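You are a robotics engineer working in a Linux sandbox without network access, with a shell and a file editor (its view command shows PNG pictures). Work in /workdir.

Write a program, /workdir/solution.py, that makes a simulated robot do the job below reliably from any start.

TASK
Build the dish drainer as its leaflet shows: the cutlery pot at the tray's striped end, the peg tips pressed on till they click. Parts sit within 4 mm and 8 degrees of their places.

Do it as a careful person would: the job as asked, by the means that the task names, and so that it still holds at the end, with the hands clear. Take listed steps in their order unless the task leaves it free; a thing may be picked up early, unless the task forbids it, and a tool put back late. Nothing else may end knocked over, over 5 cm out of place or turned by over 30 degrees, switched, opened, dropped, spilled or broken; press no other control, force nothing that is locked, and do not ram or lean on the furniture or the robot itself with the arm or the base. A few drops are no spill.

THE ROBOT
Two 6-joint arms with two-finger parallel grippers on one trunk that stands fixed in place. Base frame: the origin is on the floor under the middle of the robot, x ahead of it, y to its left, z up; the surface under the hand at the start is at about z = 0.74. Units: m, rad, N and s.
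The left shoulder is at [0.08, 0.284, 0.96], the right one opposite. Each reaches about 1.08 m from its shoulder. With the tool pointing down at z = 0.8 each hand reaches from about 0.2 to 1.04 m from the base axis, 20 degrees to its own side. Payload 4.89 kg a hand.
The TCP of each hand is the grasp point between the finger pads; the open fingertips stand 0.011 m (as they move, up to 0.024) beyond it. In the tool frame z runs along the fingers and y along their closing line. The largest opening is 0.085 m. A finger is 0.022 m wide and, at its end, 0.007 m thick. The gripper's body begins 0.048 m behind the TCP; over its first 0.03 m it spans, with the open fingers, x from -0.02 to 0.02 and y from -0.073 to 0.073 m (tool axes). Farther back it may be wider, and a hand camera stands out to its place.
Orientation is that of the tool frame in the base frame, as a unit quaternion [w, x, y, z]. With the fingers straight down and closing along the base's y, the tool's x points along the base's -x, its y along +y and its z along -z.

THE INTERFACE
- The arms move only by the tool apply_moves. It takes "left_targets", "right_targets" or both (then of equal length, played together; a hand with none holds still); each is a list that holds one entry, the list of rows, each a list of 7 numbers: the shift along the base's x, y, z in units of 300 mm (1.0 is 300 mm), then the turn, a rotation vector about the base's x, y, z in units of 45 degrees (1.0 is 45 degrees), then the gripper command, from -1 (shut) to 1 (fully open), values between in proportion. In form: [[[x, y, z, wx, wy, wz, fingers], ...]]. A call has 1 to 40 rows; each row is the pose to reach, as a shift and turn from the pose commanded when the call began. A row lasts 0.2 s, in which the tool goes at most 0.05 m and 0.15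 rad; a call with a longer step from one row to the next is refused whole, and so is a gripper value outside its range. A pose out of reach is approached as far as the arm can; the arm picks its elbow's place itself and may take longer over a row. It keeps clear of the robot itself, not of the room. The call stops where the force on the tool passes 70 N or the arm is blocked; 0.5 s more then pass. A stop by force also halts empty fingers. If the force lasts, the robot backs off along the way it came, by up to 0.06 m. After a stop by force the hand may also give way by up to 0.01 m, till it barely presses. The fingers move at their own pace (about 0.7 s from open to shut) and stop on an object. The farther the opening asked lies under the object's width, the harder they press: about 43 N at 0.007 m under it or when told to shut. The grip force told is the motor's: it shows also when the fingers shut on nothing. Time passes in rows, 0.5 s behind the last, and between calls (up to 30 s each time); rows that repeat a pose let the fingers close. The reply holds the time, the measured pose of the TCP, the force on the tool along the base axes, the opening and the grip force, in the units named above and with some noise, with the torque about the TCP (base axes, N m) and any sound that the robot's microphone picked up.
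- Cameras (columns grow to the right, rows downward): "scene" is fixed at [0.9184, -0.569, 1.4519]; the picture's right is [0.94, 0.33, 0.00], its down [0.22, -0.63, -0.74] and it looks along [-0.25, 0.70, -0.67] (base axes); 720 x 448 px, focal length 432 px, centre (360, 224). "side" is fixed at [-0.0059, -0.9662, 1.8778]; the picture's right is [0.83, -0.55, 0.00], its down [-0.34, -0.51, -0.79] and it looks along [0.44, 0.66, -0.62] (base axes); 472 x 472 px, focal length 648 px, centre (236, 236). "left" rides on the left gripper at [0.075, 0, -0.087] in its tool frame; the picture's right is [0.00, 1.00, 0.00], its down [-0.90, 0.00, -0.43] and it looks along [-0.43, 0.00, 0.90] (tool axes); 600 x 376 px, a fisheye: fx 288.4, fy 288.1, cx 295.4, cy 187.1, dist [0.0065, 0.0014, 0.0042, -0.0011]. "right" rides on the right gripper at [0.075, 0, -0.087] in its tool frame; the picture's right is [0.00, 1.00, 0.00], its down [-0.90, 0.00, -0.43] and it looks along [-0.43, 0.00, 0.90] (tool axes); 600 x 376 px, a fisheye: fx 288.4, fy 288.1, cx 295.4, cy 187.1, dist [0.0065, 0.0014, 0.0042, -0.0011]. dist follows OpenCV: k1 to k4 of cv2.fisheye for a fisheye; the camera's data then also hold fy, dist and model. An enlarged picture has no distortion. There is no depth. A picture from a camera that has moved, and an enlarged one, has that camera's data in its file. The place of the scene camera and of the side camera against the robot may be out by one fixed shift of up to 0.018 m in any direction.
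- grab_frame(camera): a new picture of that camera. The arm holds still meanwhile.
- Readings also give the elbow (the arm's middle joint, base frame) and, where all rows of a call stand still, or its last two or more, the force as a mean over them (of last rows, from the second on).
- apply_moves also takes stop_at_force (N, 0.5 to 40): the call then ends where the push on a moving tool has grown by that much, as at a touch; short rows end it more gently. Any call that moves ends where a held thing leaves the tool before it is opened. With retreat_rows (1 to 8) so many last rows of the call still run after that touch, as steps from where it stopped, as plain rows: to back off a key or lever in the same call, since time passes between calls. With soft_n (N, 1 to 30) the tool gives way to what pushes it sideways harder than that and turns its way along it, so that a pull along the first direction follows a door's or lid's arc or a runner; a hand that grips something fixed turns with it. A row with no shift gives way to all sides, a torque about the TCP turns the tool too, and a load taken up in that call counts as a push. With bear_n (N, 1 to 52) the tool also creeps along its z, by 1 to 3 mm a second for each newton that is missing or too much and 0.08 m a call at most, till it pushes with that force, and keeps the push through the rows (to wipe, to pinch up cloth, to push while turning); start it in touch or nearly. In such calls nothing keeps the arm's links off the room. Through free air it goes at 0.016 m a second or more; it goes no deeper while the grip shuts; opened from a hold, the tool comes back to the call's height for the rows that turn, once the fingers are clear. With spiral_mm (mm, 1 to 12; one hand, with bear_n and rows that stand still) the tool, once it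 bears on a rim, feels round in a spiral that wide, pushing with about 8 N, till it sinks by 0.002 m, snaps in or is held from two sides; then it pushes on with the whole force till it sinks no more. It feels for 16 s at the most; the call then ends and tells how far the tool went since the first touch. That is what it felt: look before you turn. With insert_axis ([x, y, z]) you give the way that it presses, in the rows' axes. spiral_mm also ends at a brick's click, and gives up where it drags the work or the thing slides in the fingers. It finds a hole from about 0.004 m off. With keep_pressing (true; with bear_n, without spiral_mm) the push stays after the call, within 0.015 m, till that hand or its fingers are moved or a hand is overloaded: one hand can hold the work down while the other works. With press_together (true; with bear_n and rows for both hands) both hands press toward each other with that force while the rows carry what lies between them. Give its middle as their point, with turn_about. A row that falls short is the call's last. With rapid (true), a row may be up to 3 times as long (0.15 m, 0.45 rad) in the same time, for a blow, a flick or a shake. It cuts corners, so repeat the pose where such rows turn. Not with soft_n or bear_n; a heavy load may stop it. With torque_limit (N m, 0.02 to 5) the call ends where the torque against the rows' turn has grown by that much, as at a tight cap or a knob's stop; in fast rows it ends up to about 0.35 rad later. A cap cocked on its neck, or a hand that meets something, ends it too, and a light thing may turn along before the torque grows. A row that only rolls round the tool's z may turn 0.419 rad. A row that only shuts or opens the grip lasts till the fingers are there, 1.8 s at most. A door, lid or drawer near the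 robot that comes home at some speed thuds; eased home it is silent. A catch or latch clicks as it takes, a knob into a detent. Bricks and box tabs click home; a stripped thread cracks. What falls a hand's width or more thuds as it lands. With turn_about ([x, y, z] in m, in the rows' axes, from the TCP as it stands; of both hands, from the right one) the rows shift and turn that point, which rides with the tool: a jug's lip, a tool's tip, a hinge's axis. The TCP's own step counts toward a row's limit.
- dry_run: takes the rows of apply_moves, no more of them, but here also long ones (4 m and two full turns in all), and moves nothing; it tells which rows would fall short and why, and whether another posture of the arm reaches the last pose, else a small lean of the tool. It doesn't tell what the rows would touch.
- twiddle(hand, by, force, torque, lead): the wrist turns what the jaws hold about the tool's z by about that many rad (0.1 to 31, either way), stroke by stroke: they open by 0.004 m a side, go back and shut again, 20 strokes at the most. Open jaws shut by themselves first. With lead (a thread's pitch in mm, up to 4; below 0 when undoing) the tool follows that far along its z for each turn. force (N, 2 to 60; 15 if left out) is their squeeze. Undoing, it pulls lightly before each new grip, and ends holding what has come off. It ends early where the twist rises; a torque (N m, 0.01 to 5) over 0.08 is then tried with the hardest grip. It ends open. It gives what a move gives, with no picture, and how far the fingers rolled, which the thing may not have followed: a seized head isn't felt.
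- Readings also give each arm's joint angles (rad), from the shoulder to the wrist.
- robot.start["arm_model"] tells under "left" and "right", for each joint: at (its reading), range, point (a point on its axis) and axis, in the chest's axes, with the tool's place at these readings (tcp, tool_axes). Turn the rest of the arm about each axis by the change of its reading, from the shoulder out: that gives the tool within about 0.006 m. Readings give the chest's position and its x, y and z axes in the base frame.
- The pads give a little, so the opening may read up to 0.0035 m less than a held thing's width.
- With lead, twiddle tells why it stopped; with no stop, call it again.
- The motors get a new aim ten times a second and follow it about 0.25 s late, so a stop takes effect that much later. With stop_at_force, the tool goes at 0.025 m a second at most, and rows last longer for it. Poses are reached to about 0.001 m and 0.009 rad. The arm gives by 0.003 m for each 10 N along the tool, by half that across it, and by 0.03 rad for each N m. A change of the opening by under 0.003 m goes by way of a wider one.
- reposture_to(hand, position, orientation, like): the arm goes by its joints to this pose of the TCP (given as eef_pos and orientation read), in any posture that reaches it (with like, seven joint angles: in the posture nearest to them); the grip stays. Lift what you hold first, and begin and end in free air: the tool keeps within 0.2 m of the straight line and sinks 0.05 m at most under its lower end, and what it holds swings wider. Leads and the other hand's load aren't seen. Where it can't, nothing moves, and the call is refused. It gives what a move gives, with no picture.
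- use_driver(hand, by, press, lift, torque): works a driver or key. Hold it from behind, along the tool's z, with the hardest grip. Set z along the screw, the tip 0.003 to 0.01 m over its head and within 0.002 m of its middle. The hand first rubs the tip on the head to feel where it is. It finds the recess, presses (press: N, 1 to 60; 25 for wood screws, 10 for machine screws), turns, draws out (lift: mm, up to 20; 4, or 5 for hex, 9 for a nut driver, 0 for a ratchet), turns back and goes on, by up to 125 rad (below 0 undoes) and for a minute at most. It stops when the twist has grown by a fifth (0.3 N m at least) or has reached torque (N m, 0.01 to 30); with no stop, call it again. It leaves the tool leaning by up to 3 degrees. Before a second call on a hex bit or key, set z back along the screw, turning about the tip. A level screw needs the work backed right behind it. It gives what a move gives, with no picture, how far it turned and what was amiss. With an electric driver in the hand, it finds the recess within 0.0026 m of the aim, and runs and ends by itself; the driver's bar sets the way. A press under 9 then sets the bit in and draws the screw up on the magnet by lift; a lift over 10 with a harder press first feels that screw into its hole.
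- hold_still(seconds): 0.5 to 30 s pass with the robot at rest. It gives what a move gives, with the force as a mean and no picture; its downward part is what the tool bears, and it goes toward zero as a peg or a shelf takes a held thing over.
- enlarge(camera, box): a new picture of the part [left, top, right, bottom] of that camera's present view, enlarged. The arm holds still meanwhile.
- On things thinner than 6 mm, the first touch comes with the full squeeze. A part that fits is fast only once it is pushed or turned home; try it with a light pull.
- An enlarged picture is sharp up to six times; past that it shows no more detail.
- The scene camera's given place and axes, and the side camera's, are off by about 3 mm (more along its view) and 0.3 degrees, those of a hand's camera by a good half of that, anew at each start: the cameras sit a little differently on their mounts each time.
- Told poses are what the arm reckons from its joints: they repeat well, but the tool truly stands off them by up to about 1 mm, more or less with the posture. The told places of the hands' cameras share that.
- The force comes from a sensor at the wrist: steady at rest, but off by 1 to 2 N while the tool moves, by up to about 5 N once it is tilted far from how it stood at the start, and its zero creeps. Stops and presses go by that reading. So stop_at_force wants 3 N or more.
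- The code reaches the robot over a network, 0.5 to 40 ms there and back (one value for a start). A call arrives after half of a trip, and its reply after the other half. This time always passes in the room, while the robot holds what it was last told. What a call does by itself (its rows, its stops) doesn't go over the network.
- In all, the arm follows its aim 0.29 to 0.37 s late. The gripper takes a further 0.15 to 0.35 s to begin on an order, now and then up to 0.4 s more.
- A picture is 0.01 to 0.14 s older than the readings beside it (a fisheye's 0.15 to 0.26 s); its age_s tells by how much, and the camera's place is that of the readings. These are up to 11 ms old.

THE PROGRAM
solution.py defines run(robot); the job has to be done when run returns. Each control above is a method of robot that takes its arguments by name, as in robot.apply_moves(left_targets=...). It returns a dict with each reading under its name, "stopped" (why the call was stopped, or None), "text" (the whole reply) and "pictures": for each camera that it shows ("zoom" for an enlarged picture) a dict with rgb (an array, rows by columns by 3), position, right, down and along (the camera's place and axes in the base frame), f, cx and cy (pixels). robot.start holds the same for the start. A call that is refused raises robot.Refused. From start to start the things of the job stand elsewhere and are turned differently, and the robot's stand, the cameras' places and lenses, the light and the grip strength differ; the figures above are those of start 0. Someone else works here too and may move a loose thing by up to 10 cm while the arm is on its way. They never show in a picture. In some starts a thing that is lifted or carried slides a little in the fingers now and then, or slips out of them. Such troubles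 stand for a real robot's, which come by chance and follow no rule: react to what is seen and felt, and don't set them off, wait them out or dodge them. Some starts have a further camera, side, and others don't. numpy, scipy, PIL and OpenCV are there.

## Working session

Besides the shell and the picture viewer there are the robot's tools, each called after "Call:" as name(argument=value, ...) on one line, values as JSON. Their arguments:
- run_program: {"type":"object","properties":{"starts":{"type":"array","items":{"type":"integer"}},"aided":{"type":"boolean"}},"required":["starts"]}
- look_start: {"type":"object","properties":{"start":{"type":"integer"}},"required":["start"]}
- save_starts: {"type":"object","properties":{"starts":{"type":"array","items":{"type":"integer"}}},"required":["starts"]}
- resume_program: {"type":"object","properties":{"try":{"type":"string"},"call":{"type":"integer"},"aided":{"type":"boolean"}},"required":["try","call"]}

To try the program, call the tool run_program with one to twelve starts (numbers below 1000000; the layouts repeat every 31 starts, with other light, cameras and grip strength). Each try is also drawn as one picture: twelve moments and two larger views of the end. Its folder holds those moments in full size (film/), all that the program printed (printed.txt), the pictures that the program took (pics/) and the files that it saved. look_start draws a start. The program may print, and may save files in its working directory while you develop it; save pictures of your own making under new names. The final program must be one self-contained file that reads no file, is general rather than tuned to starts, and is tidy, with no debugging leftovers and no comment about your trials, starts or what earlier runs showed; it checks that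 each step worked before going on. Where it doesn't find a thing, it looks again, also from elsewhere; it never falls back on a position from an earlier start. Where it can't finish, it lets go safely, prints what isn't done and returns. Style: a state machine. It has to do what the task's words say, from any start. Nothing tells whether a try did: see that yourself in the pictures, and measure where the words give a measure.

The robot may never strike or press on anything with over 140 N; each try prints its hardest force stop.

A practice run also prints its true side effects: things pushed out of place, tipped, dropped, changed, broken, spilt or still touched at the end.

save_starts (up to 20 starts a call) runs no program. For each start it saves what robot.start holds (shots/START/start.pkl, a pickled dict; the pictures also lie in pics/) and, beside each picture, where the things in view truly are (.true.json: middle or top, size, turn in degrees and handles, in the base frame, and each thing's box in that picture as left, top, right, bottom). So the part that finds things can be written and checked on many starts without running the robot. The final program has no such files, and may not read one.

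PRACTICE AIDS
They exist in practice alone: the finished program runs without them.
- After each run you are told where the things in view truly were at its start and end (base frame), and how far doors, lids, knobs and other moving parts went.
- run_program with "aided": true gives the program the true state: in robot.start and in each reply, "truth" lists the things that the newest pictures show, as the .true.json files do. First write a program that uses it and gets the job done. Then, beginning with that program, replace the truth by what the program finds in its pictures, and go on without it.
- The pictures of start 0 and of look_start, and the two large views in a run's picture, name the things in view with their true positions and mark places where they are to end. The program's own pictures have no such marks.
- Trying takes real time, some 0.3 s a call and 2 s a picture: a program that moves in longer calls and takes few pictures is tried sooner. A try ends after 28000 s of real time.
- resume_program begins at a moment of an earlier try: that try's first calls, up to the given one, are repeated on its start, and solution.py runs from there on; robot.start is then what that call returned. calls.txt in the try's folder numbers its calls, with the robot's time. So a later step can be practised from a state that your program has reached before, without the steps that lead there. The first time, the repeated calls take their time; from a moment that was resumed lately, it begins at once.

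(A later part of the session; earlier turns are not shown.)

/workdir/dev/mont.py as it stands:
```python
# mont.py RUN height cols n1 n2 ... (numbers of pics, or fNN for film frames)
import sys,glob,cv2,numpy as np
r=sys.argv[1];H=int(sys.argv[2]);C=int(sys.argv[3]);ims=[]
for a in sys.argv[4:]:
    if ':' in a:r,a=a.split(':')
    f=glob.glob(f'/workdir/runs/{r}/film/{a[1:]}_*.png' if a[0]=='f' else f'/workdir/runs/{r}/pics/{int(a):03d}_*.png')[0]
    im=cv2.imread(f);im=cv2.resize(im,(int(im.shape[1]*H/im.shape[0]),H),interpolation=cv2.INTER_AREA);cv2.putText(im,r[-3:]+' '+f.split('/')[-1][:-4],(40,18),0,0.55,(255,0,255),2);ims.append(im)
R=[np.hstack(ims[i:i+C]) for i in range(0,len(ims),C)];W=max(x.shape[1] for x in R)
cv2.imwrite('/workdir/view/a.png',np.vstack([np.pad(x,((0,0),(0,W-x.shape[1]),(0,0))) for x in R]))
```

View /workdir/view/a.png

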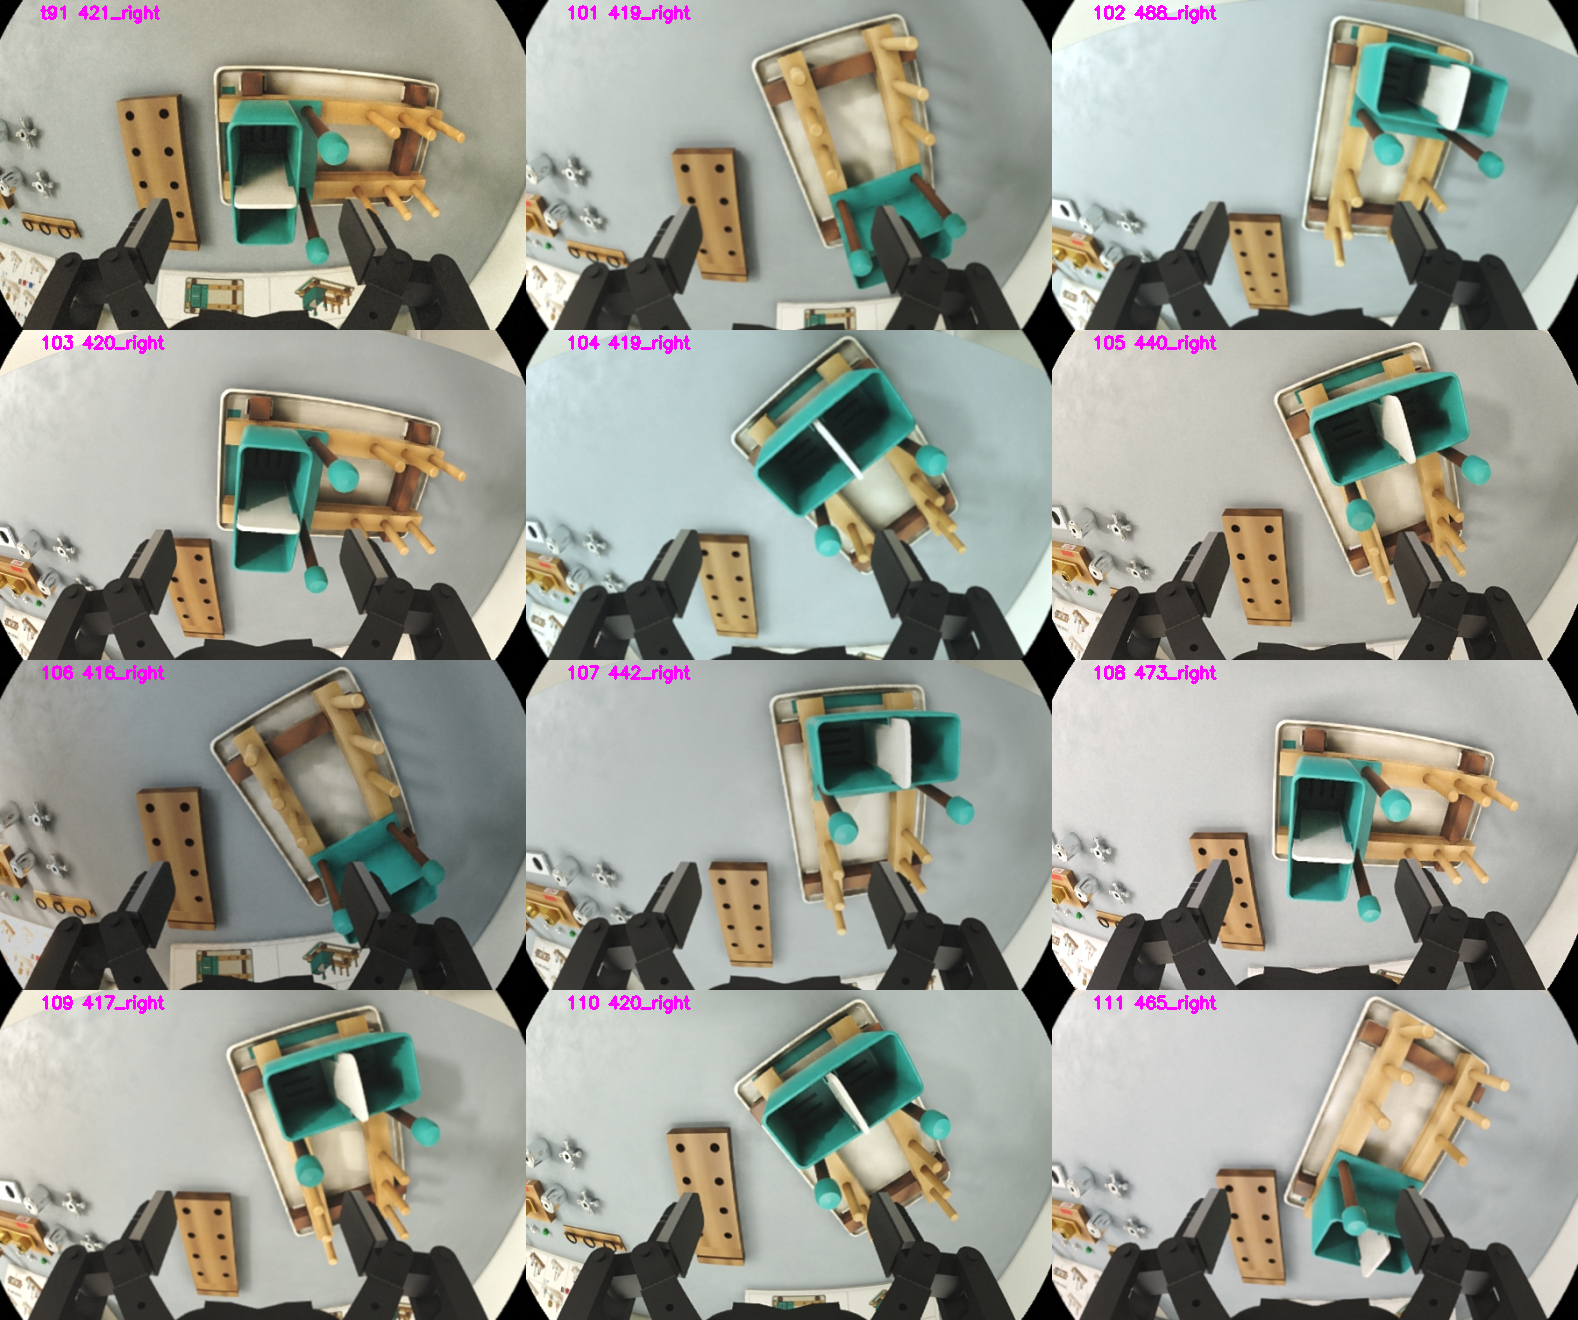

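```bash
cd /workdir/dev; ls ../runs/021_start101/film ../runs/021_start111/pics | grep -v json | tail -22 | tr '\n' ' '; ls ../runs/021_start101/film; python mont.py 021_start101 400 2 f01 f12 021_start111:467 469 2>&1 | tail -1; grep -n -B3 -A22 "^def tip\|TIP *=" ../src/20_shapes.py | head -90
```

```text
407_zoom.png 415_right.png 416_zoom.png 418_right.png 419_zoom.png 427_zoom.png 428_right.png 429_zoom.png 437_right.png 438_zoom.png 440_right.png 441_zoom.png 449_zoom.png 450_right.png 451_zoom.png 459_right.png 460_zoom.png 463_right.png 465_right.png 467_right.png 469_right.png 472_right.png 00_0s.png
01_30s.png
02_86s.png
03_115s.png
04_146s.png
05_184s.png
06_218s.png
07_274s.png
08_343s.png
09_430s.png
10_537s.png
11_635s.png
IndexError: list index out of range
235-    return s
236-
237-
238:def tip_shape():
239-    s = Shape("tip", "teal", round_=True)
240-    for z, r, faces in ((0, 7.2, (-90, -90)), (0.8, 10.1, (-90, 0)), (14, 10.1, (0, 24)), (18.6, 8.05, (24, 90))):
241-        s.ring((0, 0, z), r, r, r, faces, 1.2, crease=faces != (0, 24))
242-    s.line((0, 0, 1), (0, 0, 14), 0 * Z, 0 * Z, 1.5, radius=10.1)
243-    s.box((-10, 10), (-10, 10), (0, 19))
244-    s.paint([0, -3, 3], [0, -3, 3], [10])
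245-    s.grip((0, 0, 10), None, 20)
246-    s.grip((0, 0, 9.5), Z, 19, 6)
247-    s.may_lie(Y, 2 * X)
248-    return s
249-
250-
251-def divider_shape(step=3):
252-    s = Shape("divider", "white")
253-    half = [(22, 0), (25, 4), (25, 92), (24.2, 95), (22, 97.2), (19, 98)]
254-    s.prism(half + [(-x, z) for x, z in half[::-1]], -2, 2, step)
255-    s.box((-25, 25), (-2, 2), (5, 93))
256-    s.box((-20, 20), (-2, 2), (0, 98))
257-    s.paint([0, -18, 18], [0], [49, 8, 90])
258-    for side in (-1, 1):
259-        s.grip((0, 0, 49 + 39 * side), Y, 4)
260-        s.grip((0, 0, 49 + 39 * side), X, 50, 3)
```

View /workdir/view/a.png

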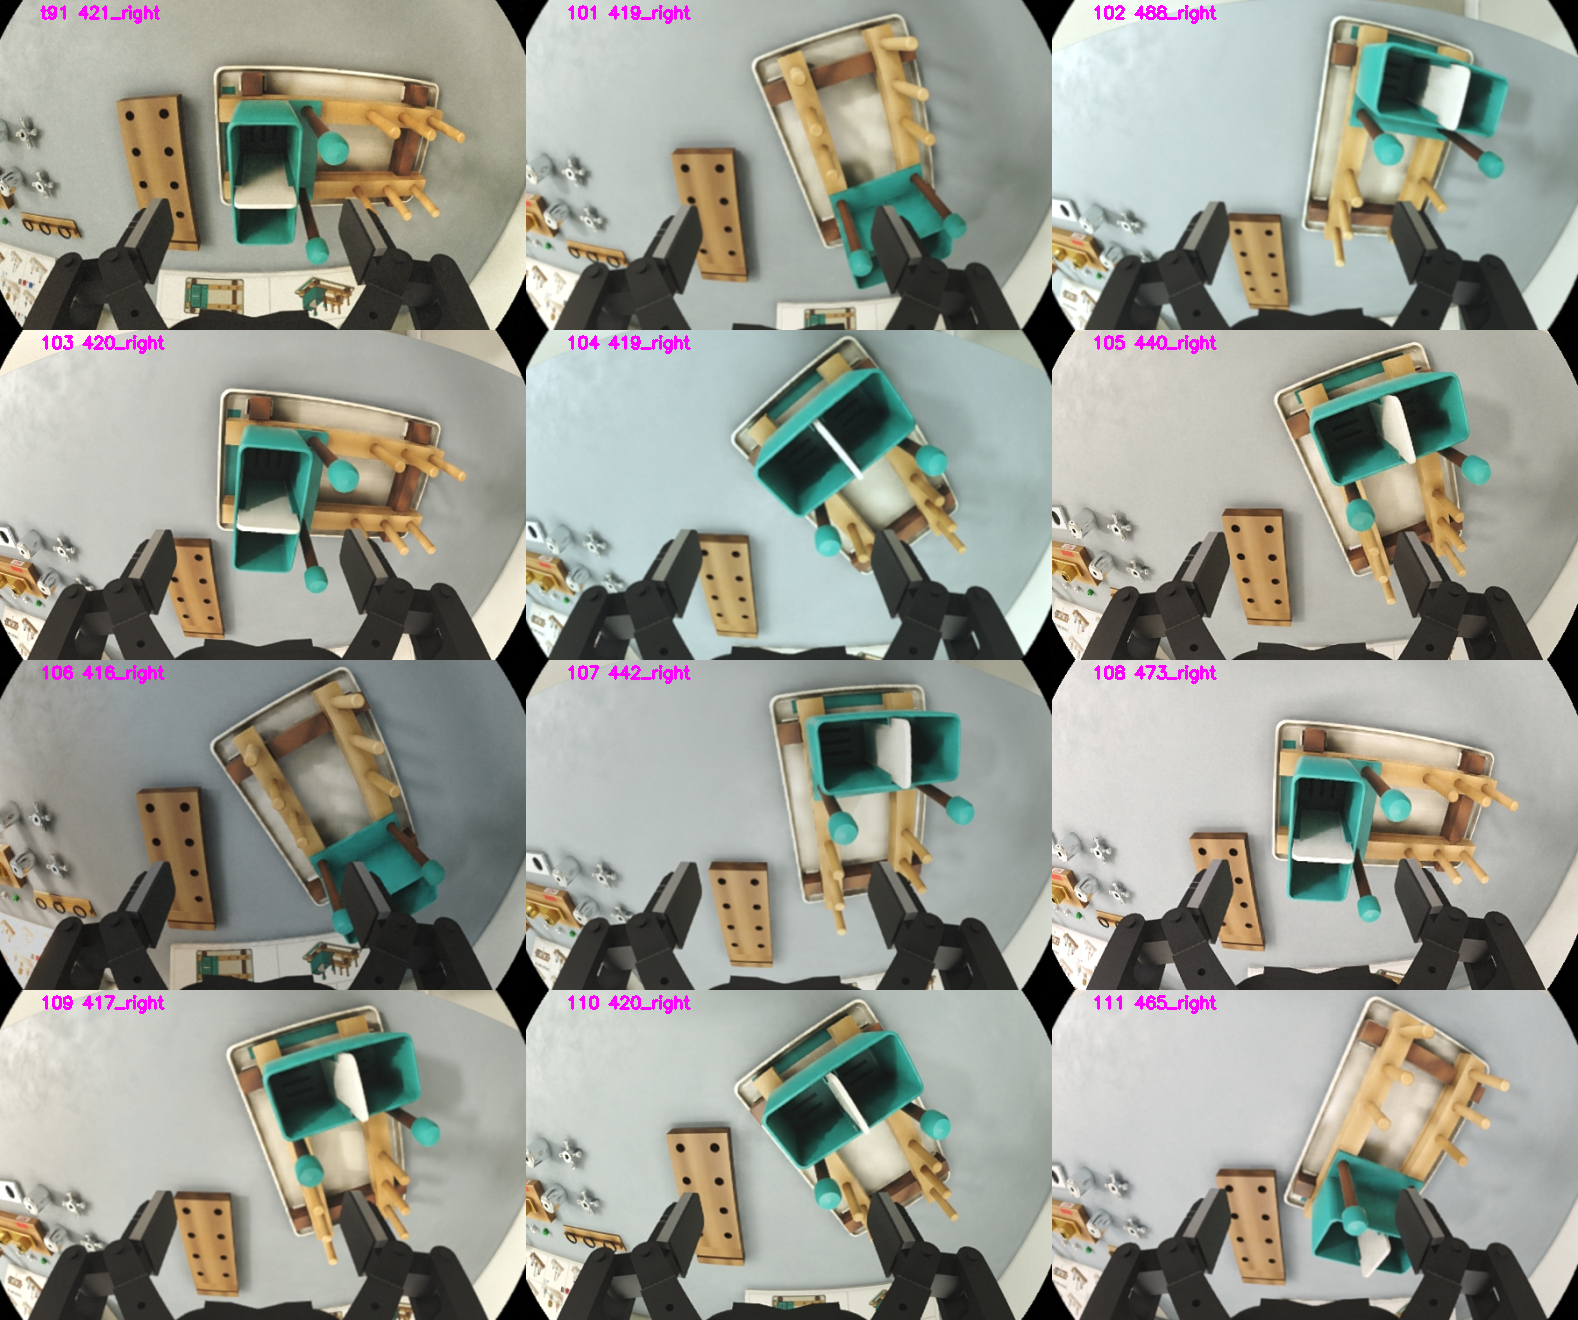

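```bash
cd /workdir/dev; python mont.py 021_start101 400 2 f00 f11 021_start111:467 469 2>&1 | tail -1; cat ../src/40_arms.py
```

```text
# ------------------------------------------------------------------------------------ the arms

SHOULDER = np.array([0.06, 0.42, 0.96])
UPPER_ARM, FOREARM, WRIST_OFFSET, WRIST_LINK, TOOL_LENGTH = 0.425, 0.392, 0.134, 0.1, 0.242
FULL_STRETCH, ARM_RADIUS, WIDE_OPEN = 0.805, 0.075, 0.085


class Setback(Exception):
    """A step has not worked out."""


class Posture:
    """How an arm stands for a tool frame, or for each of a stack; the right mirrors the left."""

    def __init__(self, side, tools, spare):
        mirror = np.array([1, side, 1])
        place, x, z = (tools[..., :3, i] * mirror for i in (3, 0, 2))
        wrist = place - TOOL_LENGTH * z - SHOULDER
        offset = WRIST_OFFSET / np.maximum(norm(wrist[..., :2], axis=-1), WRIST_OFFSET)
        pan = np.arctan2(wrist[..., 1], wrist[..., 0]) + np.arcsin(offset)
        outward = np.stack([np.cos(pan), np.sin(pan), 0 * pan], -1)
        sideways = np.cross(Z, outward)
        link = unit(np.cross(z, sideways))
        end = wrist - WRIST_LINK * link + WRIST_OFFSET * sideways
        self.stretch = norm(end, axis=-1)
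        cosine = (self.stretch ** 2 - UPPER_ARM ** 2 - FOREARM ** 2) / (2 * UPPER_ARM * FOREARM)
        bend = np.arccos(np.clip(cosine, -1, 1))
        lean = (np.arctan2(dot(end, outward), end[..., 2])
                - np.arctan2(FOREARM * np.sin(bend), UPPER_ARM + FOREARM * np.cos(bend)))
        pitch = lean + bend + np.arctan2(link[..., 2], dot(link, outward))
        elbow = UPPER_ARM * (np.sin(lean)[..., None] * outward + np.cos(lean)[..., None] * Z)
        self.roll = np.arctan2(dot(np.cross(link, x), z), -dot(link, x))
        self.outward = outward * mirror
        self.leftmost = (side * (np.stack([elbow, end, wrist])[..., 1] + SHOULDER[1])).max(0) + ARM_RADIUS
        self.possible = ((self.stretch < FULL_STRETCH + 0.008 * (1 - spare)) & (self.stretch > 0.2) & (offset < 0.55)
                         & (abs(self.roll) < 3.0 - 0.1 * spare) & (abs(dot(z, sideways)) < 0.93 - 0.05 * spare)
                         & (abs(pitch - 2.2) < 1.5 - 0.1 * spare) & (z[..., 2] < -0.35 - 0.1 * spare))


def downward(place, pitch=0.0):
    """A tool frame with the fingers down, or pitched ahead, and the camera on the robot's side."""
    return pose(place, np.multiply.outer(np.pi - pitch, Y))


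def in_steps(frames, step):
    """The way from the first frame through the others, in steps of limited shift and turn."""
    way = []
    for start, end in zip(frames, frames[1:]):
        shift, turn = end[:3, 3] - start[:3, 3], turn_between(start, end)
        n = int(max(norm(shift), 0.32 * norm(turn)) / step) + 1
        way += [shifted(turned(start, turn * k / n, start[:3, 3]), shift * k / n) for k in range(1, n + 1)]
    return np.array(way)


class Hand:
    """An arm with its gripper and camera, and the part that it holds."""

    def __init__(self, robot, name, side):
        self.robot, self.name, self.side = robot, name, side
        self.opening = WIDE_OPEN
        self.load = self.hold = self.held_width = None
        self.clicked = False
        self.note(robot.start)
        self.lens = robot.grab_frame(camera=name)["pictures"][name]
        self.mount = inv(self.tool) @ camera_frame(self.lens)

    def note(self, reply):
        w, x, y, z = reply[self.name + "_orientation"]
        self.tool = pose(reply[self.name + "_eef_pos"], Rotation.from_quat([x, y, z, w]).as_rotvec())
        self.width = reply[self.name + "_grip_width"]
        self.stopped, self.text = reply.get("stopped"), reply.get("text", "")
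        self.clicked |= bool(re.search("heard.*(snap|click)", self.text))
        if self.load:
            self.load.frame = self.tool @ self.hold

    @property
    def shape(self):
        return hand_shape(round(max(self.width, self.opening), 3))

    @property
    def bodies(self):
        """The gripper and its load, in the tool frame."""
        return [Body(self.shape, np.eye(4))] + ([Body(self.load.shape, self.hold)] if self.load else [])

    @property
    def corners(self):
        return np.vstack([apply(body.frame, body.shape.corners) for body in self.bodies])

    @property
    def dropped(self):
        return self.load is not None and self.width < 0.55 * self.held_width

    def posture(self, tools, spare=1):
        return Posture(self.side, tools, spare)

    def play(self, tools, **options):
        """Go through the tool frames, a row for each. Tell whether the last one was reached."""
        for chunk in (tools[first:first + 22] for first in range(0, len(tools), 22)):
            rows = [np.r_[(tool - self.tool)[:3, 3] / 0.3, turn_between(self.tool, tool) / (45 * DEG),
                          2 * self.opening / WIDE_OPEN - 1].tolist() for tool in chunk]
            self.note(self.robot.apply_moves(**{self.name + "_targets": [rows]}, **options))
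            if self.dropped:
                raise Setback("the %s has slipped out of the fingers" % self.load.shape.name)
            if self.stopped or ("out of reach" in self.text and norm((chunk[-1] - self.tool)[:3, 3]) > 5 * MM):
                return False
        return True

    def follow(self, *tools, step=0.044):
        if not self.play([*in_steps([self.tool, *tools], step), *[tools[-1]] * 3]):
            raise Setback("the %s arm was stopped: %s" % (self.name, self.stopped or "out of reach"))

    def feel_to(self, tool, force, step=4 * MM):
        """Go slowly to a tool frame. Tell whether nothing pushed back with this force on the way."""
        return self.play(in_steps([self.tool, tool], step), stop_at_force=force)

    def press_down(self, force):
        self.play([self.tool] * 4, bear_n=force, insert_axis=[0, 0, -1])

    def height_over(self, tool):
        return self.tool[2, 3] - tool[2, 3]

    def open_to(self, opening):
        self.opening, self.load = min(opening, WIDE_OPEN), None
        self.play([self.tool] * 4)

    def carries(self, part):
        """From now on the part, where it is, goes with the hand."""
        self.load, self.hold, self.held_width = part, inv(self.tool) @ part.frame, self.width

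    def let_go(self, room=FINGER_ROOM):
        """Open the fingers by so many mm, if they are shut, and draw them back."""
        self.open_to(self.opening or self.width + room * MM)
        self.play(in_steps([self.tool, *[self.tool @ pose(-STANDOFF * Z)] * 4], 0.02))

    def sweep(self, goal):
        """Tool frames from here to the goal, in which the wrist rolls the way its range allows."""
        start = self.tool
        tilt = unit(np.cross(start[:3, 2], goal[:3, 2])) * angle(start[:3, 2], goal[:3, 2])
        shift, (first, last) = (goal - start)[:3, 3], self.posture(np.array([start, goal])).roll
        turn = max(abs(last - first), norm(turn_between(start, goal)))
        share = np.linspace(0, 1, int(max(norm(shift) / 0.036, turn / 0.11)) + 2)
        frames = pose(start[:3, 3] + np.outer(share, shift), np.outer(share, tilt)) @ shifted(start, -start[:3, 3])
        excess = self.posture(frames).roll - (first + share * (last - first))
        return frames @ pose(turn=np.outer(self.side * excess, Z))

    def pixels(self, tool, points):
        return np.column_stack(project(self.lens, apply(inv(tool @ self.mount), points)))

    def sees(self, tool, points):
        """Which of the points the camera would see from a tool frame, past the fingers and the load."""
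        pixels, size = self.pixels(tool, points), np.array(self.lens["rgb"].shape[1::-1])
        local, eye = apply(inv(tool), points), self.mount[:3, 3]
        seen = (abs(pixels - size / 2) < size / 2 - 12).all(1)
        seen &= ~behind_boxes(local, eye, self.shape.boxes[:FINGER_BOXES], 1 * MM)
        if self.load:
            seen &= ~Body(self.load.shape, self.hold).hides(local, eye, 0)
        return seen

    def picture(self, points=None):
        """The whole picture, or the part of it round the points, enlarged."""
        if points is None:
            return self.robot.grab_frame(camera=self.name)["pictures"][self.name]
        size = np.array(self.lens["rgb"].shape[1::-1])
        pixels = np.clip(self.pixels(self.tool, points), 0, size)
        side = int(np.clip(np.ptp(pixels, axis=0).max() + 40, 110, size[1]))
        corner = np.clip((pixels.min(0) + pixels.max(0) - side) / 2, 0, size - side).astype(int)
        return self.robot.enlarge(camera=self.name, box=np.r_[corner, corner + side].tolist())["pictures"]["zoom"]

    def view(self, points=None):
        fingers = [apply(self.tool, box_points(box, 12 * MM)) for box in self.shape.boxes[:FINGER_BOXES]]
        return View(self.picture(points), self.tool @ self.mount, fingers)

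    def calibrate(self):
        """Learn from the finger pads in its picture how the camera truly sits on the hand."""
        corrections, eye = [], pose(self.mount[:3, 3])
        for opening in (0.04, 0.06, WIDE_OPEN):
            self.open_to(opening)
            pads = Body(pads_shape((opening + self.width) / 2), np.eye(4))
            views = [View(self.picture(apply(self.tool, pads.skin)), self.mount)]
            starts = pose([(x, y, 0) for x in span(3 * MM, 1.5 * MM) for y in span(3 * MM, 1.5 * MM)])
            found = best_fit(views, [pads], starts, looseness((5, 5, 5), (0.2, 0.2, 0.2)), axes=eye,
                             reaches=(2 * MM, 1 * MM, 0.7 * MM))
            if found.share > 0.65:
                corrections.append(np.r_[found.motion[:3, 3], turn_between(np.eye(4), found.motion)])
        if corrections:
            self.mount = inv(pose(*np.mean(corrections, 0).reshape(2, 3))) @ self.mount
        return bool(corrections)
```

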